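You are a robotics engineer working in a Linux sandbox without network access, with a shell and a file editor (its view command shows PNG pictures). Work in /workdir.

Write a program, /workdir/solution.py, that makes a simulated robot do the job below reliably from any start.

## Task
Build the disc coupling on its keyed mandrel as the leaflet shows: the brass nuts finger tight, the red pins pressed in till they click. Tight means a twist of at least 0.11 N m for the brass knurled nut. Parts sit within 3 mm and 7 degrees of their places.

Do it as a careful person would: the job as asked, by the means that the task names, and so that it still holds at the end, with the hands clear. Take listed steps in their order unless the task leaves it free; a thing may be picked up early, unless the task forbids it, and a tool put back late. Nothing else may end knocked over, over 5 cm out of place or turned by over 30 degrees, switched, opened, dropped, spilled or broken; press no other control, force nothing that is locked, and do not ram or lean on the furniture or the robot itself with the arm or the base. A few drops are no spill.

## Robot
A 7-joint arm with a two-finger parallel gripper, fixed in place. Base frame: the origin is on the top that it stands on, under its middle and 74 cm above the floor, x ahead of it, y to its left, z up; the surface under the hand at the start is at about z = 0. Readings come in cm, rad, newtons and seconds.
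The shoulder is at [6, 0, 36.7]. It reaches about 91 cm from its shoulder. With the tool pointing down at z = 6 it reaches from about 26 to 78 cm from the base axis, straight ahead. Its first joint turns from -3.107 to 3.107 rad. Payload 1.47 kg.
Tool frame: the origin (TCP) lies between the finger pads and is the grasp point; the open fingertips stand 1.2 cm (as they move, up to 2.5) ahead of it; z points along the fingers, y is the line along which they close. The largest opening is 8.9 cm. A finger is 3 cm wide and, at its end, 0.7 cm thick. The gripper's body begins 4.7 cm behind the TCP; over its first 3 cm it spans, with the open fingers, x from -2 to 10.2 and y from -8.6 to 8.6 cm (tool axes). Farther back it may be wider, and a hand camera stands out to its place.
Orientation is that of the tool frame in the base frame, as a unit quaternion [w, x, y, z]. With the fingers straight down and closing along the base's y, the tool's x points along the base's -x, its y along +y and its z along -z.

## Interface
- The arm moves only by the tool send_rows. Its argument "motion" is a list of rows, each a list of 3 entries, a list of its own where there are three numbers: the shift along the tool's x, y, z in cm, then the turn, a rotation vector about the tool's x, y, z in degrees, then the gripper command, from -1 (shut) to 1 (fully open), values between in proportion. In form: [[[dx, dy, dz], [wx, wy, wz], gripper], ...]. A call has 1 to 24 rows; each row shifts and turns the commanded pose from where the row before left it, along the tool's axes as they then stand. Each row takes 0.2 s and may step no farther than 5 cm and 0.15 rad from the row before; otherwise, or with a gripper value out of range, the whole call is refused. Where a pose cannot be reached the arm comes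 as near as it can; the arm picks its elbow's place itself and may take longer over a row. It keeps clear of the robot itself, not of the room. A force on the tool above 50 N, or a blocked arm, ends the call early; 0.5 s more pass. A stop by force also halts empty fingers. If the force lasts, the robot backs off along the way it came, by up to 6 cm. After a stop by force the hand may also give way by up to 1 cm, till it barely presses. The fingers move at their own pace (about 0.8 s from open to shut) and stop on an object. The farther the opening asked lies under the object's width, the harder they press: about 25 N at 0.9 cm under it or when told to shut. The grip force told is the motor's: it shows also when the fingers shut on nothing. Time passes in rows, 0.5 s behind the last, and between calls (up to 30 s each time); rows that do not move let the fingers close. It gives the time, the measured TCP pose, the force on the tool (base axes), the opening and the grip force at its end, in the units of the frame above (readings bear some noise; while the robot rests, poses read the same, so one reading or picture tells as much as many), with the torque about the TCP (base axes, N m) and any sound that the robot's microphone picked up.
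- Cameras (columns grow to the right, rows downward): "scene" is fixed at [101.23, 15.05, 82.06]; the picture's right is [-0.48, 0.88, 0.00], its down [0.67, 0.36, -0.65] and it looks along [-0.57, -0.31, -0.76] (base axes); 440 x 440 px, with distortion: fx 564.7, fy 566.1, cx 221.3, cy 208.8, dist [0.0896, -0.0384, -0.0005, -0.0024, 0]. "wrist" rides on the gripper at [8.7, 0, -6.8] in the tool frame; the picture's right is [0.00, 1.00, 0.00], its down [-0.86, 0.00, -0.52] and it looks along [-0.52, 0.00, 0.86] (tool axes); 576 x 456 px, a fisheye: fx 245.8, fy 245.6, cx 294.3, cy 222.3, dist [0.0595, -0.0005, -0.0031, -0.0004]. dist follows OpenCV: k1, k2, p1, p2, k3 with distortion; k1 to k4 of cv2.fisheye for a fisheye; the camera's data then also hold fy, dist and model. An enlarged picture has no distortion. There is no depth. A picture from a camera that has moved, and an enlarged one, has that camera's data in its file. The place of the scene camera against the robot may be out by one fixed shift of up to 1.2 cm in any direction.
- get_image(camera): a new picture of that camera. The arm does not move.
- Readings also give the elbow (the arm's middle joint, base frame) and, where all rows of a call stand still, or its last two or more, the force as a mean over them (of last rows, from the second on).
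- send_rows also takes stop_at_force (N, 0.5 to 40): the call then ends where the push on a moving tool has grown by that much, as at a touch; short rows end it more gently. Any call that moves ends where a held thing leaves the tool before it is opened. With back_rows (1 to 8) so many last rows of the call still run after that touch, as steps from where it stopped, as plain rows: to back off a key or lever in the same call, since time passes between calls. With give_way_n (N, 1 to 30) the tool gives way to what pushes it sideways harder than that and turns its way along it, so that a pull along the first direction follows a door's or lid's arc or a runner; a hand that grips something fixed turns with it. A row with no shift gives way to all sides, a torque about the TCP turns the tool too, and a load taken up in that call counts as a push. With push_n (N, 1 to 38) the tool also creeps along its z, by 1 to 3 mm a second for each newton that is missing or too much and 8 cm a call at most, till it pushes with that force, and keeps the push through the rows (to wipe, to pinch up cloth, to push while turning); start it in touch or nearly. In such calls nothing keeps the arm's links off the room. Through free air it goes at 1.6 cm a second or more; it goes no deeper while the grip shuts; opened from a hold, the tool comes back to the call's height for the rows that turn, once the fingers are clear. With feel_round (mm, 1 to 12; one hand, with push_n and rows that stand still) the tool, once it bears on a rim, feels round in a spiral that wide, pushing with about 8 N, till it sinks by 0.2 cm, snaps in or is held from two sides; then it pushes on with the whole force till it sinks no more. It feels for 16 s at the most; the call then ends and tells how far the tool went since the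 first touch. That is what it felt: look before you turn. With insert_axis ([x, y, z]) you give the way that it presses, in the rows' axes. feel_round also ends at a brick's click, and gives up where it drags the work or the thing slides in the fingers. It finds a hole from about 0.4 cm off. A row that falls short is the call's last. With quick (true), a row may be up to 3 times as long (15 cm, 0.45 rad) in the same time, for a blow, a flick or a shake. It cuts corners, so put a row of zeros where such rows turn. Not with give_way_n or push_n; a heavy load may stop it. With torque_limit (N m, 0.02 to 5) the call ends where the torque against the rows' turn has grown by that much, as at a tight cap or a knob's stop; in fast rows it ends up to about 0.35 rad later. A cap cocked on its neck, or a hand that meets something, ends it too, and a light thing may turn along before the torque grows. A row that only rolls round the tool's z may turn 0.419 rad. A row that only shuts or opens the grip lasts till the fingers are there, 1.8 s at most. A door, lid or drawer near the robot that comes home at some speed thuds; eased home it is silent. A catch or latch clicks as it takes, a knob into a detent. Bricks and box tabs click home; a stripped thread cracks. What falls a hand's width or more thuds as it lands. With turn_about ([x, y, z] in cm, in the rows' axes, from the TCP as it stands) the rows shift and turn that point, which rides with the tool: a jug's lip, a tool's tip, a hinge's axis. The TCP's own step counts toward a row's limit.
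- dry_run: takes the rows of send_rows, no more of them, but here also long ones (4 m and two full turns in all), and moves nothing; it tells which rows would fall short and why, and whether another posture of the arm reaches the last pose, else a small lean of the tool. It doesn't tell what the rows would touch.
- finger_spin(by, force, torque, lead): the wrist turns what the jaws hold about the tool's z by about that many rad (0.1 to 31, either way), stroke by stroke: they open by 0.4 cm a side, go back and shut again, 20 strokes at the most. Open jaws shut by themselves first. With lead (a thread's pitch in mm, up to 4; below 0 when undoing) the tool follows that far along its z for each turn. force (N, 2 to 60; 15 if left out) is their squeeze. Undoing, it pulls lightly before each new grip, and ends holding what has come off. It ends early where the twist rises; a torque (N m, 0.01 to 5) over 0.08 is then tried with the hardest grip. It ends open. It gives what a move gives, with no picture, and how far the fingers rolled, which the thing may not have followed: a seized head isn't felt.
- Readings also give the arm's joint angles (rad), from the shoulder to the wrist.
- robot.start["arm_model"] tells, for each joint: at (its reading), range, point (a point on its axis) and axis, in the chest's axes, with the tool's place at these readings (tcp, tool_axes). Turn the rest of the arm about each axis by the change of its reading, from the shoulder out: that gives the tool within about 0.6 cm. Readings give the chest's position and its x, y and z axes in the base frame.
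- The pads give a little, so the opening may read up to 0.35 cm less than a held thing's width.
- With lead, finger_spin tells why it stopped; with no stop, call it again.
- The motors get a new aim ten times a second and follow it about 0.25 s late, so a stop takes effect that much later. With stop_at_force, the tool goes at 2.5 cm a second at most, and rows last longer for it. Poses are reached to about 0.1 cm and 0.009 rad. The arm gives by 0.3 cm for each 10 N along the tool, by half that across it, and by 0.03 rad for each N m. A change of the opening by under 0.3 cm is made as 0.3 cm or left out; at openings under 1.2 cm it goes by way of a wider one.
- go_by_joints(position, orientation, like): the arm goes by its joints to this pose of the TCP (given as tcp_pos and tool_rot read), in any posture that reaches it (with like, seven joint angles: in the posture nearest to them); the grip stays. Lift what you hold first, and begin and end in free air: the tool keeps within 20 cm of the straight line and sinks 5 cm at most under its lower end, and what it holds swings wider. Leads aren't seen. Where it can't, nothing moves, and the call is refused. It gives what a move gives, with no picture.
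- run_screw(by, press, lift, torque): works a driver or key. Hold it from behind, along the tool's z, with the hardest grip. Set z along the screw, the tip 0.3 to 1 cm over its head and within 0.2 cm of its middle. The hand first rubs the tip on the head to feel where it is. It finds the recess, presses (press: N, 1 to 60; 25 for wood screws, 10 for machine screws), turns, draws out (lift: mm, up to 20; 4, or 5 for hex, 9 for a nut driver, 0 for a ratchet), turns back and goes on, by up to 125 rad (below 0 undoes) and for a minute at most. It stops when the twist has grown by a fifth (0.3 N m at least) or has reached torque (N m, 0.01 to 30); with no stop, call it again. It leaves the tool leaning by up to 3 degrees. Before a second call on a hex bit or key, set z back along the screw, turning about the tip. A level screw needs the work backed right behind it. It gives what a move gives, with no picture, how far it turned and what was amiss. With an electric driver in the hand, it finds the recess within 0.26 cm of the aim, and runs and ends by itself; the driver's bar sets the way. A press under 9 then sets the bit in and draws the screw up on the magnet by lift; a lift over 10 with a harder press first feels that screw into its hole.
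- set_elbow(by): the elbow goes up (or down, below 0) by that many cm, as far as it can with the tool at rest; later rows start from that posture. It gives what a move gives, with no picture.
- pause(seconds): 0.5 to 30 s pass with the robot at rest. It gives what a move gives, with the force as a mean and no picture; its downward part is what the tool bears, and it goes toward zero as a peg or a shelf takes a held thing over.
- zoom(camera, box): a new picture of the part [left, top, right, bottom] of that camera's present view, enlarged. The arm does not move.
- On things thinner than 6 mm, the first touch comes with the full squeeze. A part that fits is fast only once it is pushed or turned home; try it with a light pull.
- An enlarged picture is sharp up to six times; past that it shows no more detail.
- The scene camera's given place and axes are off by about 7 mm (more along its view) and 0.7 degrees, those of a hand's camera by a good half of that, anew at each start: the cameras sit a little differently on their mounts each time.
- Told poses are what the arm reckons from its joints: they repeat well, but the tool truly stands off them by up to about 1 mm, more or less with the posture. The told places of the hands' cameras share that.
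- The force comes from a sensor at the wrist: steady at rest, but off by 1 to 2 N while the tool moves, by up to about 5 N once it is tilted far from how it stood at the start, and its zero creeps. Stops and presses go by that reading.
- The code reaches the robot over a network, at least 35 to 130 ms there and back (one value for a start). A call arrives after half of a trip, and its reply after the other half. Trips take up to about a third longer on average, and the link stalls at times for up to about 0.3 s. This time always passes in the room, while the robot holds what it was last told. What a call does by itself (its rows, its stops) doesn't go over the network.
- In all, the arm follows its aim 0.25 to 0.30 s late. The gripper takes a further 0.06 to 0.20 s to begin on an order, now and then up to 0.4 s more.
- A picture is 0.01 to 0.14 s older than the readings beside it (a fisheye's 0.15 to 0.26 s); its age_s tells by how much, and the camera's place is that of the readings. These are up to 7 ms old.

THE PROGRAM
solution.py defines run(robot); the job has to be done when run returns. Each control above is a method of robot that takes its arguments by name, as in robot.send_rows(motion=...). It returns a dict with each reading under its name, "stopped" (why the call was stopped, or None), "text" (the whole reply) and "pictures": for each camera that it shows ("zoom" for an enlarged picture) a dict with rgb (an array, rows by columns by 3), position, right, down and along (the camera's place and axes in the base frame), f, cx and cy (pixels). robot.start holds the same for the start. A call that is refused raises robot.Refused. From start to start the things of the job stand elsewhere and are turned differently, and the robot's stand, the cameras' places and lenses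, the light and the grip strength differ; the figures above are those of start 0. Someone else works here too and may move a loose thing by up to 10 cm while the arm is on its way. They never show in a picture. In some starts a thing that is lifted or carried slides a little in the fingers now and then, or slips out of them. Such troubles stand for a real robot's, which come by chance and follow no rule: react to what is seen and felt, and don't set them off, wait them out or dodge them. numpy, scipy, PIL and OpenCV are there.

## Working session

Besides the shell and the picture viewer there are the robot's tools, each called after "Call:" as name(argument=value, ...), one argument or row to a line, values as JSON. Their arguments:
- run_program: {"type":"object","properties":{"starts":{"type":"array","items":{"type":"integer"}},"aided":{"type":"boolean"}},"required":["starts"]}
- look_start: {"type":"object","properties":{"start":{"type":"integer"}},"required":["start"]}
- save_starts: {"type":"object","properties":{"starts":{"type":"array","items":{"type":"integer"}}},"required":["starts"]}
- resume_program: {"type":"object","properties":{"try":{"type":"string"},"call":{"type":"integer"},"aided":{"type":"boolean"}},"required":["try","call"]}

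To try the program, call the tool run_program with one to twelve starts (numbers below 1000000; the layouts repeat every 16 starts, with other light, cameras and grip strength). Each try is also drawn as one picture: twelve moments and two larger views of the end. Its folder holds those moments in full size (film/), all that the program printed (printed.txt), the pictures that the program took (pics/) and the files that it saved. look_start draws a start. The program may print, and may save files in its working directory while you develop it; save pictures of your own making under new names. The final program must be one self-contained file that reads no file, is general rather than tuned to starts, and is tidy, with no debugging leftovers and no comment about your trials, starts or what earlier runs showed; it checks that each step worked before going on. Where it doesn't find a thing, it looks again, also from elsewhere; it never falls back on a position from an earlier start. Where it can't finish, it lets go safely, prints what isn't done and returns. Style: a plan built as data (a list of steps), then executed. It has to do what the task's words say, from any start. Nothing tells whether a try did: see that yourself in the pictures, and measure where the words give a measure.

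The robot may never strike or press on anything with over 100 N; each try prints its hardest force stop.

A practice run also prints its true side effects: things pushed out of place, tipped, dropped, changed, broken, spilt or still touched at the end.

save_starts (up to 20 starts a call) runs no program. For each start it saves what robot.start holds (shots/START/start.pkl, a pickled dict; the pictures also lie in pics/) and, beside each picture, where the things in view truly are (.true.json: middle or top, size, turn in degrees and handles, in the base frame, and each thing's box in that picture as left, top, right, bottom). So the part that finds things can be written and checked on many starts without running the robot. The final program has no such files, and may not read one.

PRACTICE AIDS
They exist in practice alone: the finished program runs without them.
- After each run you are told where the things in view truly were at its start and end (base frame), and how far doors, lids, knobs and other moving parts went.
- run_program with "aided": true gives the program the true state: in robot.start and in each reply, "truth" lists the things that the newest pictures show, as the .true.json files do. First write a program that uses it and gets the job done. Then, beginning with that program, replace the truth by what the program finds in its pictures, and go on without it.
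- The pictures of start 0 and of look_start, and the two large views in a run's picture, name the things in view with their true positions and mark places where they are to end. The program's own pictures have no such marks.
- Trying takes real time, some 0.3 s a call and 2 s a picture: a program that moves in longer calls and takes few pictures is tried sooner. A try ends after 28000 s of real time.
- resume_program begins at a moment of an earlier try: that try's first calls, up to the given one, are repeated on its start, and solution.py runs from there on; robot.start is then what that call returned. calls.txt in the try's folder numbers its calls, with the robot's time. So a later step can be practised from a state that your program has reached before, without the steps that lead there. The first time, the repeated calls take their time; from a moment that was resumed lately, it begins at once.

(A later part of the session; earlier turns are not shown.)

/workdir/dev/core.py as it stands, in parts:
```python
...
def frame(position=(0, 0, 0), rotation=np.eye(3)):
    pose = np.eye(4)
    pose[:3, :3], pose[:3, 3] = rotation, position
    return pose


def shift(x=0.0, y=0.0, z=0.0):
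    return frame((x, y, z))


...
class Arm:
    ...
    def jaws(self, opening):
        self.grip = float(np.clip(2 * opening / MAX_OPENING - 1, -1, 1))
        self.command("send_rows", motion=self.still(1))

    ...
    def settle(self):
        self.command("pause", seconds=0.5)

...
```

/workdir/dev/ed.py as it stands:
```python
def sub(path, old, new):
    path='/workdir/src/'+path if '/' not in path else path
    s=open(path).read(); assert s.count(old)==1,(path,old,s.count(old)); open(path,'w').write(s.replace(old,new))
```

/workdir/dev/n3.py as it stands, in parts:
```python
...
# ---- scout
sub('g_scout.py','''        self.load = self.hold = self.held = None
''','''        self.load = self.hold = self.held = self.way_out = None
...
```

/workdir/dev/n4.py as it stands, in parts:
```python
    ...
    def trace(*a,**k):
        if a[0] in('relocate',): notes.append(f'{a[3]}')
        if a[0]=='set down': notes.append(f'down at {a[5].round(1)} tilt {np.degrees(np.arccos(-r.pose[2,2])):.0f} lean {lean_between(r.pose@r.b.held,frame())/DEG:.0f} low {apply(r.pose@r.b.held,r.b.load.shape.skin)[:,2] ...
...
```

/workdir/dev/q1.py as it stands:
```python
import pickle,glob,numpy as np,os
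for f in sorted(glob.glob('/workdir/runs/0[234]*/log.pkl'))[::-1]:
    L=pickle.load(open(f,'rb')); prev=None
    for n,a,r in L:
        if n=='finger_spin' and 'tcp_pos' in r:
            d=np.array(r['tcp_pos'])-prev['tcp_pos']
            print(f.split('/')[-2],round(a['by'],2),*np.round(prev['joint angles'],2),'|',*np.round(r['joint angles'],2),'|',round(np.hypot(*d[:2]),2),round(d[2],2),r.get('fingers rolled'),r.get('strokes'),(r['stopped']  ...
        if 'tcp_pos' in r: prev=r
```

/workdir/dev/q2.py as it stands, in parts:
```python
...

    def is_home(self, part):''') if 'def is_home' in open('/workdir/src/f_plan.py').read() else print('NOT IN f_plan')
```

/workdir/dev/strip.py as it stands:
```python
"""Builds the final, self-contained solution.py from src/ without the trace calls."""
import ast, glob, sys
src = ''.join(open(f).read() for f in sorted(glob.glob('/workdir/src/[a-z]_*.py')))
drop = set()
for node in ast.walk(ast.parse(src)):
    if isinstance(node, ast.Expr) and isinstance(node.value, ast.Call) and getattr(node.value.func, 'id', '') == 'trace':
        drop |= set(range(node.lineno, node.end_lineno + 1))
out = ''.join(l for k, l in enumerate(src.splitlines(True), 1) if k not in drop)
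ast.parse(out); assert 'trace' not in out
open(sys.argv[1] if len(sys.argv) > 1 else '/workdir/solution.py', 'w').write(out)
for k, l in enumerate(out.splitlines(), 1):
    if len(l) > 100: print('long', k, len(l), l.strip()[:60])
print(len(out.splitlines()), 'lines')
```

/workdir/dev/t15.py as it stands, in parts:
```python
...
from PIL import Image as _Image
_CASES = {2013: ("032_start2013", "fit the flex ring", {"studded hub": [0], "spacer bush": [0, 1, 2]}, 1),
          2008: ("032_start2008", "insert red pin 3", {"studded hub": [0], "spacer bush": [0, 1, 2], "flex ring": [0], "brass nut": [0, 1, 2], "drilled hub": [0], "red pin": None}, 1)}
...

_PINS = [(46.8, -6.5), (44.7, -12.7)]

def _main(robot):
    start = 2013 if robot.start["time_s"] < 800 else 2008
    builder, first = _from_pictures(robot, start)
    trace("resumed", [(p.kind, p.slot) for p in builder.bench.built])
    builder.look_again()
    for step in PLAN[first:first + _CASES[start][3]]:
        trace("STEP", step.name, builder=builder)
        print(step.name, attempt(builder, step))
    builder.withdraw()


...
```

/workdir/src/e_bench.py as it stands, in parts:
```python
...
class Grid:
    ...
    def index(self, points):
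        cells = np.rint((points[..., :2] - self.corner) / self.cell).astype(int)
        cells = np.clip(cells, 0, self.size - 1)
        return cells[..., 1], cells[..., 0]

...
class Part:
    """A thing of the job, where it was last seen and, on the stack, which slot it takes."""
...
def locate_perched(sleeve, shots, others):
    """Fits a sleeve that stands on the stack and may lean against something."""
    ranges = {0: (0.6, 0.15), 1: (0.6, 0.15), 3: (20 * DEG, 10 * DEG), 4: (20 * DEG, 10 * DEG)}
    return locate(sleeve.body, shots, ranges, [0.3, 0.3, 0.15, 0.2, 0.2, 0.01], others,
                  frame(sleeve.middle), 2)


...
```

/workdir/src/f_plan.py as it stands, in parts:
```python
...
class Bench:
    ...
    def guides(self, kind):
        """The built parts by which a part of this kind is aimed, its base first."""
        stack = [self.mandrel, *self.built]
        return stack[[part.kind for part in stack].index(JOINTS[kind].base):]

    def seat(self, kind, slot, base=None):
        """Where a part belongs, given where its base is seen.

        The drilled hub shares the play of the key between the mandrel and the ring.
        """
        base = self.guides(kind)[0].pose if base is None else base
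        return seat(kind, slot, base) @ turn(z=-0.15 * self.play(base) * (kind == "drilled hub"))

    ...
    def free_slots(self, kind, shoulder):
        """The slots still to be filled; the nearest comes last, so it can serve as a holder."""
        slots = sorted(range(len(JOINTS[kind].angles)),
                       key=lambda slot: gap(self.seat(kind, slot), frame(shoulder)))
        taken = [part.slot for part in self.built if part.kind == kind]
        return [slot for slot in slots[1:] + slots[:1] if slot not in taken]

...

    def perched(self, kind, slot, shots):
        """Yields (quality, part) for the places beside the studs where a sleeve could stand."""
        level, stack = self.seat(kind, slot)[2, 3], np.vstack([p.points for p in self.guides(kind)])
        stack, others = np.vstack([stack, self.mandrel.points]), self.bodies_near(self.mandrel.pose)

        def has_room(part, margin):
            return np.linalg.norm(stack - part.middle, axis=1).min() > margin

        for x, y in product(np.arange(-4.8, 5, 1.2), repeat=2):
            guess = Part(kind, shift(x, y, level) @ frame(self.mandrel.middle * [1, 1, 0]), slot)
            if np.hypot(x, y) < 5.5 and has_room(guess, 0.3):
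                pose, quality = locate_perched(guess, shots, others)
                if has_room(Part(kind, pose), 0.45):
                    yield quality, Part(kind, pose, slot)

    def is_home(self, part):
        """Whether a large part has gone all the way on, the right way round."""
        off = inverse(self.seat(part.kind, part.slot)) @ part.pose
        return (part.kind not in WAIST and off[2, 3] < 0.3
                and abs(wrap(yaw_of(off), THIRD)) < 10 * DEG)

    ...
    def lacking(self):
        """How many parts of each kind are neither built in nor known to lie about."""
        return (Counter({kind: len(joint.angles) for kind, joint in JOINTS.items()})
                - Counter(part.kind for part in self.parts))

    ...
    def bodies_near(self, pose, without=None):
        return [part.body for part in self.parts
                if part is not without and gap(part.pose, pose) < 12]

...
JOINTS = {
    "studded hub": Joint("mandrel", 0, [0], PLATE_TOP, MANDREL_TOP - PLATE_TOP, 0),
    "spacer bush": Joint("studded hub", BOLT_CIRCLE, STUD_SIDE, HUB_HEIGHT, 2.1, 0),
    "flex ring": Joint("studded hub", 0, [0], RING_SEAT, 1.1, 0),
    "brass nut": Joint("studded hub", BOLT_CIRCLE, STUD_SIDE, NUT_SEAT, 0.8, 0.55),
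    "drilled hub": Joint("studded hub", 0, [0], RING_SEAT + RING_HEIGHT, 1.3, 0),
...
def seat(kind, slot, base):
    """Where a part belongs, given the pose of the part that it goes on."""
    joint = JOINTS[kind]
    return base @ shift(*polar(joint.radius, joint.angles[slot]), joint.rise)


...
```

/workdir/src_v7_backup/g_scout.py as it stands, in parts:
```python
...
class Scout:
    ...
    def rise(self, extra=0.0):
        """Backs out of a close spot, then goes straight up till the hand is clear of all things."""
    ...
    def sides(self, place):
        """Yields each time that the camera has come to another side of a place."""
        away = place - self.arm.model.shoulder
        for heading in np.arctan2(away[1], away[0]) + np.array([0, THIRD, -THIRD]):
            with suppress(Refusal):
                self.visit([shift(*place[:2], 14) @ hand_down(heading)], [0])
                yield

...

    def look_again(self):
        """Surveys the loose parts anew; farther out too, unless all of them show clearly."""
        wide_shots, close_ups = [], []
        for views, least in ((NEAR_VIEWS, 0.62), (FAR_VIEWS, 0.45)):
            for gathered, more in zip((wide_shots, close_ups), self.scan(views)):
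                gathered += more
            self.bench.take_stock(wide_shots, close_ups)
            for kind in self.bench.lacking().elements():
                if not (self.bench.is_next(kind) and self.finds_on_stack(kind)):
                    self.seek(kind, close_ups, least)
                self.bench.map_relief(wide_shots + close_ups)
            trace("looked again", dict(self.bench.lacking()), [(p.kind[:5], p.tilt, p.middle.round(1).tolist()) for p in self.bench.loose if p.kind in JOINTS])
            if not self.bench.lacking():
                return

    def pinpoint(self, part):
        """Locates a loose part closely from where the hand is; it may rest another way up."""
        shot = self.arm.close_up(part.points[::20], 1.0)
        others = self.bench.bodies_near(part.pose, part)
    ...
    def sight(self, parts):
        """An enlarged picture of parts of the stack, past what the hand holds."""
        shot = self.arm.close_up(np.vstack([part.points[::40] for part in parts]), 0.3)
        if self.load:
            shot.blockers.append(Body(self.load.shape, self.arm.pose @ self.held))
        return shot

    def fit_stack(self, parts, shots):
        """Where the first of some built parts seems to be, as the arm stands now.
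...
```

```bash
cd /workdir && python - <<'E'
import numpy as np
rows=[l.split() for l in open('/tmp/spins.txt')]
rows=[r for r in rows if len(r)>=22]
print(len(rows))
j6=np.array([float(r[7]) for r in rows]); d=np.array([float(r[18]) for r in rows])
for lo,hi in ((-2,0.2),(0.2,0.35),(0.35,0.5),(0.5,0.7),(0.7,1),(1,4)):
    m=(j6>=lo)&(j6<hi)
    if m.any(): print(lo,hi,m.sum(),d[m].mean().round(3),d[m].max())
for k in np.argsort(-d)[:10]: print(*rows[k])
print('low j6')
for k in np.argsort(j6)[:10]: print(*rows[k])
print([r for r in rows if r[-1]!='-'][:5])
E
```

```text
316
0.2 0.35 79 0.132 0.37
0.35 0.5 156 0.113 0.52
0.5 0.7 67 0.109 0.79
0.7 1 14 0.126 0.25
025_start103 31 0.19 0.59 -0.85 2.35 0.93 0.55 2.75 | -0.4 0.36 -0.3 2.4 0.34 0.39 0.01 | 0.79 1.26 6.283 3 the_force_on_the_tool_pas
025_start103 31 -0.74 0.39 -0.0 2.38 0.01 0.38 1.09 | -0.02 0.48 -0.65 2.36 0.67 0.47 2.14 | 0.52 0.17 5.707 4 the_twist_at_the_wrist_ro
024_start110 31 -0.75 0.37 0.0 2.38 0.0 0.39 -1.58 | 0.23 0.62 -0.9 2.33 0.93 0.59 2.83 | 0.47 -0.28 20.769 7 -
025_start105 31 0.64 0.32 -0.78 2.64 0.72 0.36 3.0 | 0.01 0.23 -0.23 2.66 0.23 0.3 0.4 | 0.38 -0.13 13.334 7 the_twist_at_the_wrist_ro
020_start7 31 0.36 0.54 -0.87 2.41 0.91 0.53 2.9 | -0.24 0.36 -0.32 2.45 0.33 0.37 0.22 | 0.38 0.0 1.03 2 the_twist_at_the_wrist_ro
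022_start13 31 -0.7 0.26 -0.04 2.56 0.03 0.31 1.06 | 0.28 0.47 -0.89 2.52 0.87 0.46 2.92 | 0.37 -0.26 18.151 7 -
025_start103 31 -0.72 0.37 -0.02 2.38 0.03 0.39 1.04 | 0.17 0.58 -0.84 2.33 0.87 0.57 2.9 | 0.36 -0.19 18.151 7 -
025_start108 31 1.21 0.34 -0.64 2.57 0.62 0.34 3.05 | 0.71 0.28 -0.2 2.59 0.21 0.26 1.38 | 0.35 -0.32 14.451 8 -
025_start108 31 1.21 0.43 -0.8 2.52 0.82 0.43 3.01 | 0.71 0.3 -0.36 2.58 0.38 0.3 1.53 | 0.34 -0.14 11.362 6 the_twist_at_the_wrist_ro
025_start105 31 -0.45 0.2 0.0 2.67 -0.0 0.27 -0.73 | 0.53 0.35 -0.83 2.62 0.73 0.38 2.94 | 0.34 -0.26 19.897 7 -
low j6
022_start9 31 -0.43 0.2 -0.01 2.68 0.02 0.26 -1.16 | 0.54 0.35 -0.84 2.63 0.8 0.38 3.0 | 0.12 -0.36 20.42 7 -
025_start105 6.28 -0.36 0.19 0.09 2.69 -0.1 0.26 1.21 | 0.16 0.21 -0.36 2.69 0.25 0.26 0.96 | 0.18 -0.15 6.283 4 -
025_start105 6.28 -0.44 0.2 -0.01 2.67 0.01 0.26 -0.98 | 0.22 0.26 -0.57 2.65 0.48 0.3 1.83 | 0.01 -0.04 6.283 3 -
025_start105 31 -0.22 0.19 -0.03 2.69 0.02 0.26 1.06 | 0.61 0.3 -0.74 2.65 0.68 0.35 3.03 | 0.2 -0.31 18.151 7 -
025_start109 31 -0.57 0.22 -0.0 2.65 0.0 0.27 1.34 | 0.44 0.4 -0.87 2.59 0.84 0.42 3.0 | 0.08 -0.27 17.977 7 -
022_start9 6.28 -0.47 0.2 0.02 2.67 -0.02 0.27 -1.18 | 0.17 0.24 -0.53 2.66 0.46 0.29 1.62 | 0.25 -0.11 6.283 3 -
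022_start9 6.28 -0.2 0.2 -0.04 2.68 0.04 0.27 0.83 | 0.01 0.21 -0.23 2.68 0.16 0.26 0.76 | 0.07 -0.16 6.283 4 -
022_start9 31 -0.14 0.19 -0.1 2.68 0.07 0.27 -1.53 | 0.71 0.34 -0.82 2.64 0.79 0.35 3.02 | 0.13 -0.47 20.769 7 -
025_start109 6.28 -0.55 0.22 -0.02 2.65 0.0 0.27 0.26 | 0.33 0.34 -0.78 2.6 0.71 0.37 2.88 | 0.04 -0.12 6.283 3 -
030_start109 12.59 -0.58 0.22 0.0 2.65 0.0 0.27 0.29 | 0.38 0.37 -0.82 2.6 0.78 0.39 2.89 | 0.05 -0.26 12.584 5 -
[['039_start0', '14', '0.2', '0.53', '-0.59', '2.27', '0.65', '0.49', '2.01', '|', '0.15', '0.5', '-0.53', '2.29', '0.61', '0.46', '1.66', '|', '0.18', '-0.02', '5.585', '4', 'it_turns_too_hard,_or_the'], ['030_start111', '14', '-0.57', '0.68', '-0.64', '2.05', '0.7', '0.64', '1.25', '|', '-0.49', '0.73', '-0.72', '2.03', '0.78', '0.68', '1.66', '|', '0.3', '-0.05', '6.999', '6', 'the_twist_at_the_wrist_ro'], ['030_start111', '14', '-0.83', '0.66', '-0.52', '2.01', '0.57', '0.62', '0.69', '|', '-0.94', '0.62', '-0.4', '2.02', '0.45', '0.59', '0.03', '|', '0.05', '-0.01', '6.423', '5', 'the_twist_at_the_wrist_ro'], ['030_start111', '14', '-0.55', '0.57', '-0.68', '2.26', '0.73', '0.52', '1.14', '|', '-0.43', '0.64', '-0.81', '2.24', '0.86', '0.59', '1.74', '|', '0.12', '0.07', '4.102', '4', 'the_twist_at_the_wrist_ro'], ['030_start109', '14', '-0.22', '0.32', '-0.45', '2.55', '0.48', '0.33', '0.76', '|', '-0.04', '0.36', '-0.61', '2.54', '0.63', '0.36', '1.42', '|', '0.09', '-0.03', '3.578', '4', 'the_twist_at_the_wrist_ro']]
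```

```bash
cd /workdir/dev && cat > q4.py <<'E'
from ed import sub
s=open('/workdir/src/f_plan.py').read()
a=s.index('    def perched(self'); b=s.index('    def is_home(self')
s=s[:a]+'''    def perched(self, kind, slot, shots):
        """Yields (quality, part) for the places beside the studs where a sleeve could stand."""
        middle = frame([*self.mandrel.middle[:2], self.seat(kind, slot)[2, 3]])
        stack = np.vstack([part.points for part in (self.mandrel, *self.built)])

        def has_room(part, margin):
            return np.linalg.norm(stack - part.middle, axis=1).min() > margin

        for x, y in product(np.arange(-4.8, 5, 1.2), repeat=2):
            guess = Part(kind, shift(x, y) @ middle)
            if np.hypot(x, y) < 5.5 and has_room(guess, 0.3):
                pose, quality = locate_perched(guess, shots, self.bodies_near(middle))
                if has_room(Part(kind, pose), 0.45):
                    yield quality, Part(kind, pose, slot)

'''+s[b:]
open('/workdir/src/f_plan.py','w').write(s)
sub('g_scout.py','''    def look_again(self):''','''    def seek_perched(self, kind):
        """Looks for a sleeve that has come to stand on the stack, off its stud, and notes it."""
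        bench = self.bench
        shots = [self.sight(bench.guides(kind)) for _ in self.sides(bench.mandrel.middle)]
        slot = bench.free_slots(kind, self.arm.model.shoulder)[0]
        finds = bench.perched(kind, slot, shots) if shots else ()
        quality, part = max(finds, key=lambda find: find[0], default=(0, None))
        trace("perched", quality, part.middle if part else None)
        if quality > 0.58:
            bench.loose.append(part)

    def look_again(self):''')
sub('g_scout.py','''            if not self.bench.lacking():
                return
''','''            if not self.bench.lacking():
                return
        for kind in filter(self.bench.is_next, ("spacer bush", "brass nut")):
            if self.bench.lacking()[kind]:
                self.seek_perched(kind)
''')
E
python q4.py && cd .. && python - <<'E'
s=open('dev/t15.py').read()
s=s.replace('_CASES = {','_CASES = {3021: ("043_start3021", "start brass nut 3", {"studded hub": [0], "spacer bush": [0, 1, 2], "flex ring": [0], "brass nut": None}, 2),\n ')
s=s.replace('_PINS = [(46.8, -6.5), (44.7, -12.7)]','_PINS = [(40.5, -24.4), (34.0, -25.6)]')
s=s.replace('start = 2013 if robot.start["time_s"] < 800 else 2008','start = 3021')
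s=s.replace('    builder.look_again()\n','    builder.bench.loose = [p for p in builder.bench.loose if p.kind in ("drilled hub",) or p.kind not in JOINTS]\n    builder.arm.jaws(2.2)\n    builder.rise()\n    builder.arm.settle()\n    g = builder.bench.guides("brass nut")\n    builder.fit_stack(g, [builder.sight(g)])\n    builder.look_again()\n')
open('dev/t17.py','w').write(s)
E
sh dev/mk.sh dev/t17.py
```

```text
(no output)
```

Call:
resume_program(
  try="043_start3021",
  call=330,
)

```text
start 3021: the program ran to its end; ended at 1187 s after 157 calls; force stops 1, the hardest at 50 N; side effects: none; picture: runs/046_start3021/film.png
truly, at the start (base frame, cm): studded hub middle [43.3, -30.4, 2.5], turned 70.0 degrees; bushed flex ring middle [48.9, -12.6, 0.7], turned 66.0 degrees; drilled hub middle [31.1, -9.9, 1.4], turned 124.0 degrees; spacer bush middle [31.7, -29.0, 0.5], turned 77.0 degrees; spacer bush middle [27.9, -18.9, 0.5], turned -105.0 degrees; spacer bush middle [22.9, -17.6, 0.5], turned -84.0 degrees; brass knurled nut middle [33.9, -34.5, 0.8], turned 6.0 degrees; red drive pin middle [14.7, -20.6, 0.7], turned 97.0 degrees; brass knurled nut middle [61.2, -22.5, 0.8], turned -110.0 degrees; red drive pin middle [23.5, -27.3, 0.7], turned -60.0 degrees; brass knurled nut middle [47.6, -51.4, 0.8], turned 23.0 degrees; red drive pin middle [32.5, -18.0, 0.7], turned 160.0 degrees; leaflet middle [17.8, -42.0, 13.3], turned 135.0 degrees; pin block middle [18.2, -8.0, 1.2], turned 135.0 degrees
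truly, at the end (base frame, cm): studded hub middle [36.2, -23.8, 3.5], turned 131.0 degrees; bushed flex ring middle [36.9, -23.1, 5.4], turned 11.0 degrees; drilled hub middle [31.1, -9.9, 1.4], turned 124.0 degrees; spacer bush middle [40.6, -24.4, 4.3], turned -2.0 degrees; spacer bush middle [34.1, -25.7, 4.3], turned -49.0 degrees; brass knurled nut middle [40.5, -24.4, 5.9], turned 34.0 degrees; red drive pin middle [14.7, -20.6, 0.7], turned 97.0 degrees; brass knurled nut middle [34.0, -25.7, 5.9], turned -87.0 degrees; red drive pin middle [23.5, -27.3, 0.7], turned -60.0 degrees; brass knurled nut middle [36.2, -19.4, 5.9], turned 125.0 degrees; red drive pin middle [55.3, -30.0, 0.7], turned 160.0 degrees; pin block middle [18.2, -8.0, 1.2], turned 135.0 degrees; leaflet middle [17.8, -42.0, 13.3], turned 135.0 degrees; nut block middle [52.1, -41.9, 0.5], turned 135.0 degrees; cylinder barrel middle [59.6, -49.3, 3.2], turned 135.0 degrees
start brass nut 3 True
tighten brass nut 3 True
cpu 106.9 calls 158 MB 319
```

```bash
cd /workdir && cp dev/final_v7.py solution.py && cut -c1-220 $(ls -d runs/045*)/trace.txt | tail -70
```

```text
ls: cannot access 'runs/045*': No such file or directory
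cut: /trace.txt: No such file or directory
```

```bash
cd /workdir && cut -c1-200 runs/046_start3021/trace.txt | tail -60; python dev/strip.py dev/final_v8.py && diff dev/final_v7.py dev/final_v8.py; cp dev/final_v8.py solution.py; python -c "import solution"; rm -rf __pycache__
```

```text
1 resumed [('studded hub', 0), ('spacer bush', 0), ('spacer bush', 1), ('spacer bush', 2), ('flex ring', 0), ('brass nut', 0), ('brass nut', 1)]
5 stack studded hub 0.64 [0.06 -0.01 0.05 0.001 -0.001 -0.086]
36 on stack brass nut 2 0.00 [-0.50 0.18 0.80 -0.000 -0.000 -0.000]
40 on stack brass nut 2 0.00 [0.68 0.45 0.80 0.000 0.000 -0.000]
45 on stack brass nut 2 0.00 [-1.05 -0.07 0.55 -0.000 -0.000 -0.000]
45 fallen brass nut []
45 looked again {'brass nut': 1} [('red p', 90, [15.7, -20.5, 0.7]), ('red p', 90, [23.0, -26.5, 0.7]), ('red p', 90, [55.7, -29.1, 0.7]), ('drill', 0, [30.3, -10.5, 0.0])]
71 on stack brass nut 2 0.00 [-0.50 0.27 0.80 -0.000 -0.000 -0.000]
75 on stack brass nut 2 0.00 [0.67 0.44 0.80 0.000 0.000 0.000]
80 on stack brass nut 2 0.12 [0.01 -0.04 0.80 0.000 0.000 0.000]
80 fallen brass nut []
80 looked again {'brass nut': 1} [('red p', 90, [15.7, -20.5, 0.7]), ('red p', 90, [23.0, -26.5, 0.7]), ('red p', 90, [55.7, -29.1, 0.7]), ('drill', 0, [30.3, -10.5, 0.0])]
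93 perched 0.75 [36.48 -21.29 5.92]
93 STEP start brass nut 3
93 relocate brass nut [36.48 -21.29 5.92] [(np.float64(4.2), 'grasps')]
97 pinpoint brass nut 1.00 [-0.03 -0.03 0.00] 0 0
100 at grasp [-0.04 0.05 -0.00 0.001 0.001 0.000] [-0.70 0.30 1.20]
101 shut 1.59 1.60 [-0.62 0.54 1.37]
102 lifted [-0.60 0.10 0.60] 1.59
108 set down brass nut [-0.04 0.02 0.05] [-1.10 0.20 1.60] stopped in row 1: the force on the tool changed by as much as was asked; the commanded pose now lies on the row's line, as far along as the t
111 fetch brass nut 2 0.13
115 pinpoint brass nut 1.00 [-0.19 0.01 0.00] 0 0
118 at grasp [-0.03 -0.06 0.06 -0.002 0.002 0.000] [-0.70 0.70 0.70]
119 shut 1.59 1.60 [-0.55 0.68 0.75]
120 lifted [-0.60 0.80 0.20] 1.59
126 held brass nut 0.98 [-0.07 -0.03 -0.01 -0.001 -0.002 -0.001] 0.99 [-0.02 -0.03 -0.06 -0.000 -0.010 -0.001] 1.59
127 stack studded hub 0.66 [0.06 0.00 0.07 -0.001 0.000 0.001]
130 held brass nut 0.99 [0.02 0.00 0.02 0.000 -0.002 -0.000] 0.97 [-0.00 0.00 0.04 -0.000 -0.006 -0.000] 1.59
131 stack studded hub 0.60 [0.05 0.01 0.06 -0.002 0.001 0.001]
133 poised [0.09 -0.02 1.07] [-0.40 0.40 0.20]
134 entered [-0.01 -0.03 0.56] [-3.70 1.00 3.90] None
135 spin [36.28 -19.55 8.68] [-0.52 0.07 -0.44] 1028.90 fingers rolled: 6.283 | strokes: 3
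139 stack studded hub 0.64 [0.07 -0.01 0.08 -0.001 0.000 0.004]
139 sighting brass nut 0.66 [-0.01 0.01 -0.02 -0.000 -0.006 0.000] height 0.53
139 STEP tighten brass nut 3
145 stack studded hub 0.61 [0.08 0.01 0.04 -0.001 -0.001 0.003]
148 spin [36.17 -19.49 8.46] [-0.42 0.77 0.31] 1093.40 fingers rolled: 12.619 | strokes: 6
150 spin [36.12 -19.50 8.03] [-0.36 0.53 0.26] 1142.80 fingers rolled: 12.619 | strokes: 6
152 STOPPED finger_spin the twist at the wrist rose to the torque asked for [36.18, -19.57, 8.09] 2.48
152 spin [36.18 -19.57 8.09] [-0.75 0.70 0.15] 1180.60 fingers rolled: 6.702 | strokes: 5 | stopped: the twist at the wrist rose to the torque asked for
156 stack studded hub 0.54 [0.05 -0.01 0.04 0.001 0.000 0.010]
156 sighting brass nut 0.84 [-0.01 0.00 -0.55 -0.007 -0.003 -0.000] height -0.03
2594 lines
1141a1142,1148
> def locate_perched(sleeve, shots, others):
>     """Fits a sleeve that stands on the stack and may lean against something."""
>     ranges = {0: (0.6, 0.15), 1: (0.6, 0.15), 3: (20 * DEG, 10 * DEG), 4: (20 * DEG, 10 * DEG)}
>     return locate(sleeve.body, shots, ranges, [0.3, 0.3, 0.15, 0.2, 0.2, 0.01], others,
>                   frame(sleeve.middle), 2)
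> 
> 
1349a1357,1371
>     def perched(self, kind, slot, shots):
>         """Yields (quality, part) for the places beside the studs where a sleeve could stand."""
>         middle = frame([*self.mandrel.middle[:2], self.seat(kind, slot)[2, 3]])
>         stack = np.vstack([part.points for part in (self.mandrel, *self.built)])
> 
>         def has_room(part, margin):
>             return np.linalg.norm(stack - part.middle, axis=1).min() > margin
> 
>         for x, y in product(np.arange(-4.8, 5, 1.2), repeat=2):
>             guess = Part(kind, shift(x, y) @ middle)
>             if np.hypot(x, y) < 5.5 and has_room(guess, 0.3):
>                 pose, quality = locate_perched(guess, shots, self.bodies_near(middle))
>                 if has_room(Part(kind, pose), 0.45):
>                     yield quality, Part(kind, pose, slot)
> 
1969a1992,2001
>     def seek_perched(self, kind):
>         """Looks for a sleeve that has come to stand on the stack, off its stud, and notes it."""
>         bench = self.bench
>         shots = [self.sight(bench.guides(kind)) for _ in self.sides(bench.mandrel.middle)]
>         slot = bench.free_slots(kind, self.arm.model.shoulder)[0]
>         finds = bench.perched(kind, slot, shots) if shots else ()
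>         quality, part = max(finds, key=lambda find: find[0], default=(0, None))
>         if quality > 0.58:
>             bench.loose.append(part)
> 
1982a2015,2017
>         for kind in filter(self.bench.is_next, ("spacer bush", "brass nut")):
>             if self.bench.lacking()[kind]:
>                 self.seek_perched(kind)
```

```bash
cd /workdir && for d in runs/042_* runs/043_*; do echo $d $(stat -c %y $d/solution.py | cut -c12-19) $(ls -tr --time-style=+%T -l $d/pics | awk 'NR==2{a=$6} END{print a,$6}') $(stat -c %y $d/film.png | cut -c12-19) $(wc -l < $d/calls.txt); done; uptime; pgrep -af "q1.py"; cmp solution.py dev/final_v8.py && echo final_v8 in place
```

```text
runs/042_start3008 11:25:10 00:00:00 00:00:00 00:00:00 900
runs/042_start3009 11:25:32 00:00:00 00:00:00 00:00:00 612
runs/042_start3010 11:25:10 00:00:00 00:00:00 00:00:00 576
runs/042_start3011 11:25:34 00:00:00 00:00:00 00:00:00 595
runs/042_start3012 11:25:33 00:00:00 00:00:00 00:00:00 543
runs/042_start3013 11:25:08 00:00:00 00:00:00 00:00:00 557
runs/042_start3014 11:25:32 00:00:00 00:00:00 00:00:00 666
runs/042_start3015 11:25:12 00:00:00 00:00:00 00:00:00 566
runs/043_start3016 12:19:06 00:00:00 00:00:00 00:00:00 579
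runs/043_start3017 12:19:26 00:00:00 00:00:00 00:00:00 584
runs/043_start3018 12:19:24 00:00:00 00:00:00 00:00:00 570
runs/043_start3019 12:19:29 00:00:00 00:00:00 00:00:00 591
runs/043_start3020 12:19:04 00:00:00 00:00:00 00:00:00 551
runs/043_start3021 12:19:28 00:00:00 00:00:00 00:00:00 944
runs/043_start3022 12:19:06 00:00:00 00:00:00 00:00:00 831
runs/043_start3023 12:19:04 00:00:00 00:00:00 00:00:00 655
 13:38:16 up 21:59,  0 users,  load average: 0.12, 0.11, 0.15
final_v8 in place
```

Call:
run_program(
  starts=[3024,3025,3026,3027,3028,3029,3030,3031],
)

```text
start 3024: the program ran to its end; ended at 1299 s after 605 calls; force stops 0; side effects: none; picture: runs/047_start3024/film.png
truly, at the start (base frame, cm): studded hub middle [63.6, -8.5, 2.5], turned 88.0 degrees; bushed flex ring middle [57.0, -25.6, 0.7], turned -80.0 degrees; drilled hub middle [47.5, -6.1, 1.4], turned 27.0 degrees; spacer bush middle [42.7, -32.2, 0.5], turned 118.0 degrees; spacer bush middle [44.6, 3.2, 0.5], turned -95.0 degrees; spacer bush middle [42.3, -21.0, 0.5], turned 80.0 degrees; brass knurled nut middle [76.4, -12.6, 0.8], turned -104.0 degrees; red drive pin middle [32.2, -26.3, 0.7], turned 155.0 degrees; brass knurled nut middle [70.0, -35.3, 0.8], turned 101.0 degrees; red drive pin middle [25.3, -21.2, 0.7], turned 12.0 degrees; brass knurled nut middle [56.0, -3.0, 0.8], turned -37.0 degrees; red drive pin middle [37.1, -23.4, 0.7], turned 121.0 degrees; leaflet middle [38.2, -49.0, 13.3], turned -174.0 degrees; pin block middle [23.2, -28.3, 1.2], turned -170.0 degrees
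truly, at the end (base frame, cm): studded hub middle [47.5, -16.2, 3.5], turned -180.0 degrees; bushed flex ring middle [47.6, -15.3, 5.4], turned -60.0 degrees; drilled hub middle [47.5, -14.3, 7.5], turned -180.0 degrees; spacer bush middle [50.9, -13.4, 4.3], turned -1.0 degrees; spacer bush middle [47.6, -19.1, 4.3], turned -154.0 degrees; brass knurled nut middle [50.8, -13.4, 5.9], turned -89.0 degrees; red drive pin middle [44.3, -17.2, 6.6], turned -124.0 degrees; brass knurled nut middle [44.2, -13.4, 5.9], turned 85.0 degrees; red drive pin middle [47.6, -11.5, 6.6], turned 5.0 degrees; brass knurled nut middle [47.5, -19.1, 5.9], turned -141.0 degrees; red drive pin middle [50.8, -17.2, 6.6], turned -29.0 degrees; nut block middle [71.5, -17.8, 0.5], turned -180.0 degrees; pin block middle [23.2, -28.3, 1.2], turned -170.0 degrees; leaflet middle [38.2, -49.0, 13.3], turned -174.0 degrees; cylinder barrel middle [82.0, -17.8, 3.2], turned -180.0 degrees

start 3025: the program ran to its end; ended at 1186 s after 548 calls; force stops 0; side effects: none; picture: runs/047_start3025/film.png
truly, at the start (base frame, cm): studded hub middle [32.5, -49.4, 2.5], turned 148.0 degrees; bushed flex ring middle [21.4, -66.1, 0.7], turned -47.0 degrees; drilled hub middle [10.5, -44.5, 1.4], turned -121.0 degrees; spacer bush middle [8.2, -32.5, 0.5], turned 69.0 degrees; spacer bush middle [23.6, -36.6, 0.5], turned -132.0 degrees; spacer bush middle [26.6, -56.8, 0.5], turned 15.0 degrees; brass knurled nut middle [33.7, -36.2, 0.8], turned 47.0 degrees; red drive pin middle [11.8, -29.8, 0.7], turned -123.0 degrees; brass knurled nut middle [38.2, -40.8, 0.8], turned -30.0 degrees; red drive pin middle [5.5, -57.0, 0.7], turned -51.0 degrees; brass knurled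 nut middle [12.8, -63.6, 0.8], turned 4.0 degrees; red drive pin middle [19.8, -33.7, 0.7], turned -127.0 degrees
truly, at the end (base frame, cm): studded hub middle [22.1, -45.1, 3.5], turned 135.0 degrees; bushed flex ring middle [22.8, -44.4, 5.4], turned 15.0 degrees; drilled hub middle [23.4, -43.7, 7.5], turned 135.0 degrees; spacer bush middle [26.5, -45.4, 4.3], turned 100.0 degrees; spacer bush middle [20.1, -47.1, 4.3], turned -16.0 degrees; brass knurled nut middle [26.4, -45.4, 5.9], turned 48.0 degrees; red drive pin middle [19.1, -43.5, 6.6], turned -175.0 degrees; brass knurled nut middle [20.1, -47.1, 5.9], turned -120.0 degrees; red drive pin middle [23.8, -48.1, 6.6], turned -61.0 degrees; brass knurled nut middle [21.8, -40.7, 5.9], turned -101.0 degrees; red drive pin middle [25.4, -41.7, 6.6], turned 16.0 degrees; pin block middle [4.0, -29.2, 1.2], turned 135.0 degrees; nut block middle [38.0, -63.1, 0.5], turned 135.0 degrees; leaflet middle [-0.2, -71.9, 13.3], turned 141.0 degrees; cylinder barrel middle [45.4, -70.6, 3.2], turned 135.0 degrees

start 3026: the program ran to its end; ended at 1269 s after 585 calls; force stops 0; side effects: none; picture: runs/047_start3026/film.png
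truly, at the start (base frame, cm): studded hub middle [43.8, -28.0, 2.5], turned 48.0 degrees; bushed flex ring middle [39.1, -47.8, 0.7], turned -23.0 degrees; drilled hub middle [27.7, -14.1, 1.4], turned -140.0 degrees; spacer bush middle [47.0, -19.5, 0.5], turned 64.0 degrees; spacer bush middle [24.9, -27.9, 0.5], turned -75.0 degrees; spacer bush middle [33.0, -18.3, 0.5], turned -111.0 degrees; brass knurled nut middle [23.0, -39.7, 0.8], turned -128.0 degrees; red drive pin middle [43.0, -6.9, 0.7], turned 125.0 degrees; brass knurled nut middle [63.9, -34.1, 0.8], turned -142.0 degrees; red drive pin middle [30.2, -40.0, 0.7], turned -64.0 degrees; brass knurled nut middle [32.5, -31.0, 0.8], turned 148.0 degrees; red drive pin middle [24.1, -23.4, 0.7], turned 57.0 degrees; leaflet middle [16.0, -53.2, 13.3], turned 139.0 degrees
truly, at the end (base frame, cm): studded hub middle [36.2, -23.9, 3.5], turned 135.0 degrees; bushed flex ring middle [36.9, -23.2, 5.4], turned 15.0 degrees; drilled hub middle [37.6, -22.5, 7.5], turned 135.0 degrees; spacer bush middle [40.6, -24.1, 4.3], turned -39.0 degrees; brass knurled nut middle [35.9, -19.5, 5.9], turned 155.0 degrees; red drive pin middle [37.9, -26.8, 6.6], turned -45.0 degrees; brass knurled nut middle [34.2, -25.9, 5.9], turned 124.0 degrees; red drive pin middle [39.6, -20.5, 6.6], turned 15.0 degrees; brass knurled nut middle [40.6, -24.2, 5.9], turned -168.0 degrees; red drive pin middle [33.2, -22.2, 6.6], turned 173.0 degrees; pin block middle [18.2, -8.0, 1.2], turned 135.0 degrees; nut block middle [52.1, -41.9, 0.5], turned 135.0 degrees; leaflet middle [16.0, -53.2, 13.3], turned 139.0 degrees; cylinder barrel middle [59.6, -49.3, 3.2], turned 135.0 degrees

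start 3027: the program ran to its end; ended at 1514 s after 701 calls; force stops 0; side effects: none; picture: runs/047_start3027/film.png
truly, at the start (base frame, cm): studded hub middle [55.7, -22.3, 2.5], turned 141.0 degrees; bushed flex ring middle [40.5, -41.4, 0.7], turned -121.0 degrees; drilled hub middle [43.7, -7.0, 1.4], turned -101.0 degrees; spacer bush middle [27.8, -5.3, 0.5], turned 170.0 degrees; spacer bush middle [34.7, -22.3, 0.5], turned 138.0 degrees; spacer bush middle [33.6, 1.1, 0.5], turned 162.0 degrees; brass knurled nut middle [28.4, -12.0, 0.8], turned -27.0 degrees; red drive pin middle [39.4, -29.0, 0.7], turned -65.0 degrees; brass knurled nut middle [30.6, -31.4, 0.8], turned 17.0 degrees; red drive pin middle [26.0, -17.5, 0.7], turned 57.0 degrees; brass knurled nut middle [65.3, -40.5, 0.8], turned 90.0 degrees; red drive pin middle [19.4, -17.8, 0.7], turned -8.0 degrees; leaflet middle [16.3, -43.3, 13.3], turned 138.0 degrees; nut block middle [55.7, -38.4, 0.5], turned 135.0 degrees
truly, at the end (base frame, cm): studded hub middle [39.7, -20.4, 3.5], turned 135.0 degrees; bushed flex ring middle [40.4, -19.6, 5.4], turned -105.0 degrees; drilled hub middle [41.1, -19.0, 7.5], turned 135.0 degrees; brass knurled nut middle [44.1, -20.6, 5.9], turned -38.0 degrees; red drive pin middle [43.1, -17.0, 6.6], turned 34.0 degrees; brass knurled nut middle [37.7, -22.4, 5.9], turned 81.0 degrees; red drive pin middle [36.8, -18.6, 6.6], turned -170.0 degrees; brass knurled nut middle [39.4, -16.0, 5.9], turned -45.0 degrees; red drive pin middle [41.4, -23.3, 6.6], turned -28.0 degrees; pin block middle [21.7, -4.4, 1.2], turned 135.0 degrees; nut block middle [55.7, -38.4, 0.5], turned 135.0 degrees; leaflet middle [16.3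, -43.3, 13.3], turned 138.0 degrees; cylinder barrel middle [63.1, -45.8, 3.2], turned 135.0 degrees
fit spacer bush 1: the fingers did not close on the spacer bush

start 3028: the program ran to its end; ended at 1155 s after 528 calls; force stops 0; side effects: none; picture: runs/047_start3028/film.png
truly, at the start (base frame, cm): studded hub middle [41.2, -44.5, 2.5], turned 132.0 degrees; bushed flex ring middle [46.5, -62.6, 0.7], turned -113.0 degrees; drilled hub middle [38.1, -12.4, 1.4], turned -117.0 degrees; spacer bush middle [49.6, -42.3, 0.5], turned -160.0 degrees; spacer bush middle [28.9, -28.0, 0.5], turned 147.0 degrees; spacer bush middle [48.2, -35.6, 0.5], turned 42.0 degrees; brass knurled nut middle [56.7, -29.2, 0.8], turned -12.0 degrees; red drive pin middle [43.2, -19.0, 0.7], turned 137.0 degrees; brass knurled nut middle [32.5, -38.4, 0.8], turned 103.0 degrees; red drive pin middle [27.5, -44.6, 0.7], turned -145.0 degrees; brass knurled nut middle [25.3, -17.6, 0.8], turned 25.0 degrees; red drive pin middle [24.3, -41.1, 0.7], turned -66.0 degrees; leaflet middle [7.7, -48.8, 13.3], turned 143.0 degrees; pin block middle [18.2, -15.1, 1.2], turned 135.0 degrees
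truly, at the end (base frame, cm): studded hub middle [36.2, -30.9, 3.5], turned 135.0 degrees; bushed flex ring middle [36.9, -30.3, 5.4], turned -105.0 degrees; drilled hub middle [37.6, -29.6, 7.5], turned 135.0 degrees; spacer bush middle [40.5, -31.3, 4.3], turned 41.0 degrees; brass knurled nut middle [34.2, -32.9, 5.9], turned 20.0 degrees; red drive pin middle [39.6, -27.6, 6.6], turned 5.0 degrees; brass knurled nut middle [40.6, -31.3, 5.9], turned 164.0 degrees; red drive pin middle [33.2, -29.3, 6.6], turned -177.0 degrees; brass knurled nut middle [35.9, -26.6, 5.9], turned -18.0 degrees; red drive pin middle [37.9, -34.0, 6.6], turned -46.0 degrees; pin block middle [18.2, -15.1, 1.2], turned 135.0 degrees; nut block middle [52.1, -49.0, 0.5], turned 135.0 degrees; leaflet middle [7.7, -48.8, 13.3], turned 143.0 degrees; cylinder barrel middle [59.6, -56.4, 3.2], turned 135.0 degrees

start 3029: the program ran to its end; ended at 1200 s after 563 calls; force stops 0; side effects: none; picture: runs/047_start3029/film.png
truly, at the start (base frame, cm): studded hub middle [64.7, -21.2, 2.5], turned 13.0 degrees; bushed flex ring middle [44.8, -38.7, 0.7], turned 149.0 degrees; drilled hub middle [31.2, -16.7, 1.4], turned -11.0 degrees; spacer bush middle [53.5, -16.8, 0.5], turned 166.0 degrees; spacer bush middle [43.2, -25.2, 0.5], turned 87.0 degrees; spacer bush middle [27.1, -25.7, 0.5], turned -66.0 degrees; brass knurled nut middle [50.4, -24.5, 0.8], turned -5.0 degrees; red drive pin middle [53.6, -30.1, 0.7], turned -71.0 degrees; brass knurled nut middle [55.0, -3.7, 0.8], turned 83.0 degrees; red drive pin middle [35.1, 8.7, 0.7], turned -160.0 degrees; brass knurled nut middle [36.1, -26.4, 0.8], turned -149.0 degrees; red drive pin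 middle [19.4, 10.4, 0.7], turned -101.0 degrees; pin block middle [25.2, -0.9, 1.2], turned 135.0 degrees
truly, at the end (base frame, cm): studded hub middle [43.3, -16.8, 3.5], turned 135.0 degrees; bushed flex ring middle [44.0, -16.1, 5.4], turned 135.0 degrees; drilled hub middle [44.7, -15.4, 7.5], turned 135.0 degrees; brass knurled nut middle [41.3, -18.8, 5.9], turned 39.0 degrees; red drive pin middle [45.0, -19.7, 6.6], turned -21.0 degrees; brass knurled nut middle [43.0, -12.5, 5.9], turned -7.0 degrees; red drive pin middle [46.7, -13.4, 6.6], turned 21.0 degrees; brass knurled nut middle [47.7, -17.1, 5.9], turned -133.0 degrees; red drive pin middle [40.3, -15.1, 6.6], turned -99.0 degrees; pin block middle [25.2, -0.9, 1.2], turned 135.0 degrees; nut block middle [59.2, -34.8, 0.5], turned 135.0 degrees; cylinder barrel middle [66.6, -42.3, 3.2], turned 135.0 degrees; leaflet middle [22.7, -47.1, 13.3], turned 133.0 degrees

start 3030: the program ran to its end; ended at 1454 s after 709 calls; force stops 1, the hardest at 50 N; side effects: none; picture: runs/047_start3030/film.png
truly, at the start (base frame, cm): studded hub middle [36.9, 63.5, 2.5], turned -175.0 degrees; bushed flex ring middle [12.5, 53.3, 0.7], turned -57.0 degrees; drilled hub middle [19.0, 70.6, 1.4], turned 59.0 degrees; spacer bush middle [24.9, 63.5, 0.5], turned -154.0 degrees; spacer bush middle [30.2, 46.3, 0.5], turned -133.0 degrees; spacer bush middle [19.1, 46.0, 0.5], turned -93.0 degrees; brass knurled nut middle [23.7, 41.7, 0.8], turned 176.0 degrees; red drive pin middle [32.3, 73.1, 0.7], turned -5.0 degrees; brass knurled nut middle [-7.4, 57.3, 0.8], turned 124.0 degrees; red drive pin middle [7.3, 65.9, 0.7], turned 93.0 degrees; brass knurled nut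 middle [19.1, 34.4, 0.8], turned 6.0 degrees; red drive pin middle [50.2, 67.4, 0.7], turned -65.0 degrees; nut block middle [7.6, 39.8, 0.5], turned 45.0 degrees; cylinder barrel middle [0.1, 32.4, 3.2], turned 45.0 degrees; front cap middle [-3.3, 23.8, 1.6], turned 33.0 degrees
truly, at the end (base frame, cm): studded hub middle [25.6, 55.7, 3.5], turned 45.0 degrees; bushed flex ring middle [26.3, 55.0, 5.4], turned -75.0 degrees; drilled hub middle [27.0, 54.3, 7.5], turned 45.0 degrees; spacer bush middle [29.9, 56.0, 4.3], turned -154.0 degrees; spacer bush middle [23.6, 57.7, 4.3], turned -62.0 degrees; brass knurled nut middle [23.6, 57.7, 5.9], turned -134.0 degrees; red drive pin middle [22.6, 54.0, 6.6], turned 178.0 degrees; brass knurled nut middle [29.9, 56.0, 5.9], turned 19.0 degrees; red drive pin middle [29.0, 52.3, 6.6], turned -6.0 degrees; brass knurled nut middle [25.3, 51.3, 5.9], turned -26.0 degrees; red drive pin middle [27.2, 58.7, 6.6], turned -48.0 degrees; pin block middle [41.5, 73.8, 1.2], turned 45.0 degrees; nut block middle [7.6, 39.8, 0.5], turned 45.0 degrees; leaflet middle [6.9, 86.7, 13.3], turned 39.0 degrees; cylinder barrel middle [0.1, 32.4, 3.2], turned 45.0 degrees
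fit spacer bush 2: the fingers did not close on the spacer bush
insert red pin 2: the fingers did not close on the red pin
press red pin 2: the pin has not clicked home

start 3031: the program ran to its end; ended at 1230 s after 577 calls; force stops 0; side effects: none; picture: runs/047_start3031/film.png
truly, at the start (base frame, cm): studded hub middle [46.9, -33.5, 2.5], turned 161.0 degrees; bushed flex ring middle [38.6, -47.3, 0.7], turned -177.0 degrees; drilled hub middle [36.8, -13.9, 1.4], turned 168.0 degrees; spacer bush middle [23.8, -2.6, 0.5], turned 78.0 degrees; spacer bush middle [32.8, -23.3, 0.5], turned 9.0 degrees; spacer bush middle [55.7, -21.5, 0.5], turned 58.0 degrees; brass knurled nut middle [56.8, -36.8, 0.8], turned -158.0 degrees; red drive pin middle [24.3, -28.5, 0.7], turned 109.0 degrees; brass knurled nut middle [36.1, -34.9, 0.8], turned 134.0 degrees; red drive pin middle [47.5, -19.6, 0.7], turned -22.0 degrees; brass knurled nut middle [58.1, -31.0, 0.8], turned 89.0 degrees; red drive pin middle [31.4, -38.1, 0.7], turned 12.0 degrees; pin block middle [21.7, -11.5, 1.2], turned 135.0 degrees
truly, at the end (base frame, cm): studded hub middle [39.8, -27.4, 3.5], turned 135.0 degrees; bushed flex ring middle [40.4, -26.7, 5.4], turned -105.0 degrees; drilled hub middle [41.1, -26.1, 7.5], turned 135.0 degrees; spacer bush middle [44.1, -27.7, 4.3], turned 58.0 degrees; brass knurled nut middle [44.1, -27.7, 5.9], turned -157.0 degrees; red drive pin middle [41.4, -30.4, 6.6], turned -35.0 degrees; brass knurled nut middle [39.5, -23.1, 5.9], turned 149.0 degrees; red drive pin middle [36.8, -25.7, 6.6], turned -154.0 degrees; brass knurled nut middle [37.7, -29.4, 5.9], turned 119.0 degrees; red drive pin middle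 [43.1, -24.0, 6.6], turned 5.0 degrees; pin block middle [21.7, -11.5, 1.2], turned 135.0 degrees; nut block middle [55.7, -45.4, 0.5], turned 135.0 degrees; leaflet middle [14.9, -53.1, 13.3], turned 133.0 degrees; cylinder barrel middle [63.1, -52.9, 3.2], turned 135.0 degrees
truly, parts that move: teal mailer left inner wall turns from 90 (shut) to 0 (open) degrees: 0 at the start, 0 to 0 on the way, 0 at the end
```

View /workdir/runs/047_start3030/film.png

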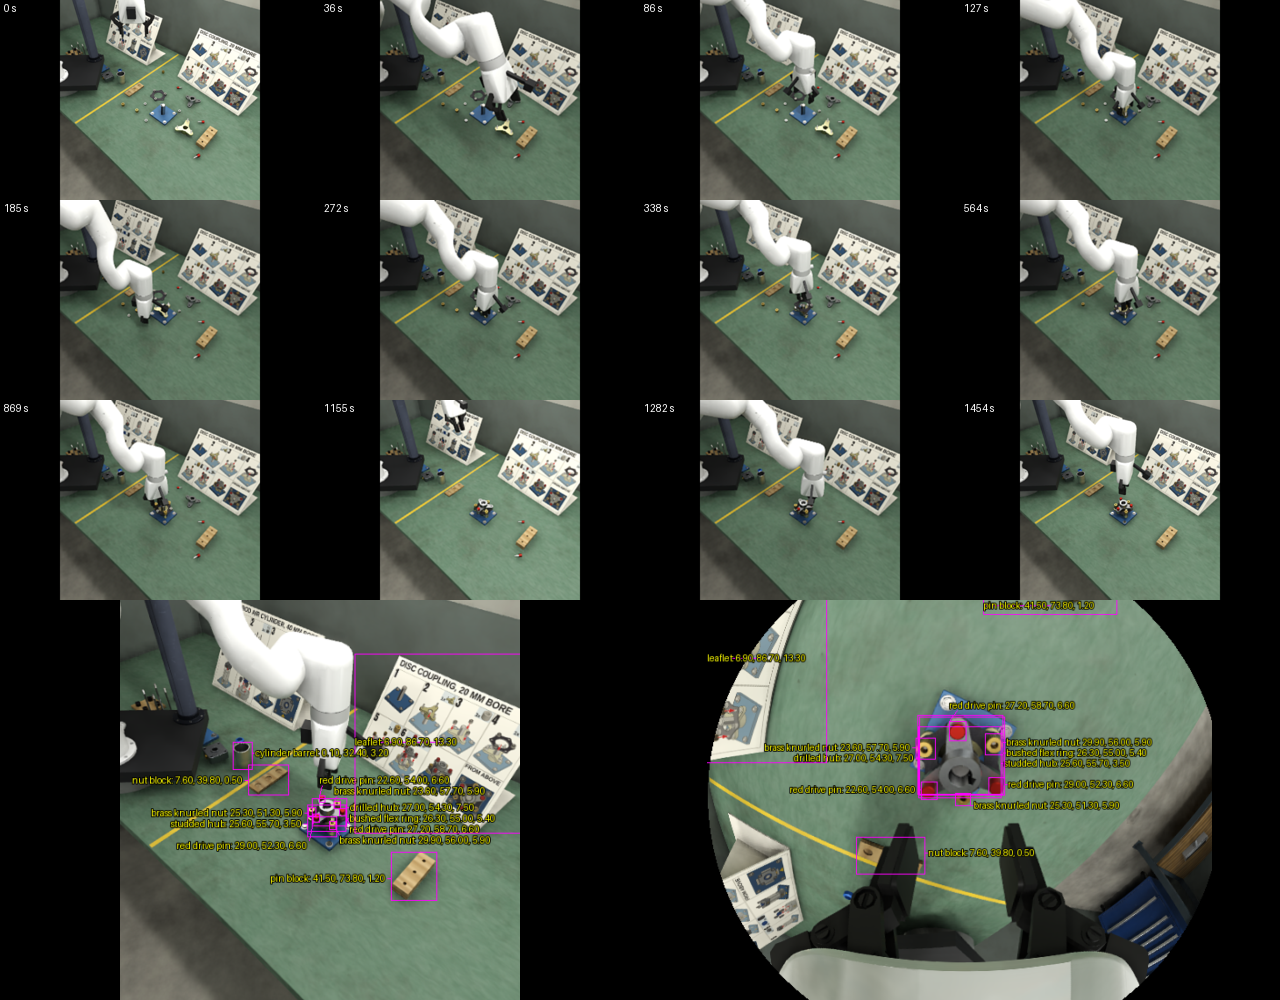

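```bash
cd /workdir && cmp solution.py dev/final_v8.py && cmp solution.py runs/047_start3030/solution.py && echo "final file = tested file"; cat runs/047_start3030/printed.txt; grep -nE "\bopen\(|truth|imwrite|pickle|trace" solution.py; grep -nE "^(import|from) " solution.py
```

```text
final file = tested file
fit spacer bush 2: the fingers did not close on the spacer bush
insert red pin 2: the fingers did not close on the red pin
press red pin 2: the pin has not clicked home
8:import re
9:from collections import Counter, namedtuple
10:from contextlib import suppress
11:from functools import lru_cache
12:from itertools import chain, islice, permutations, product
14:import cv2
15:import numpy as np
16:from scipy.spatial.transform import Rotation
```

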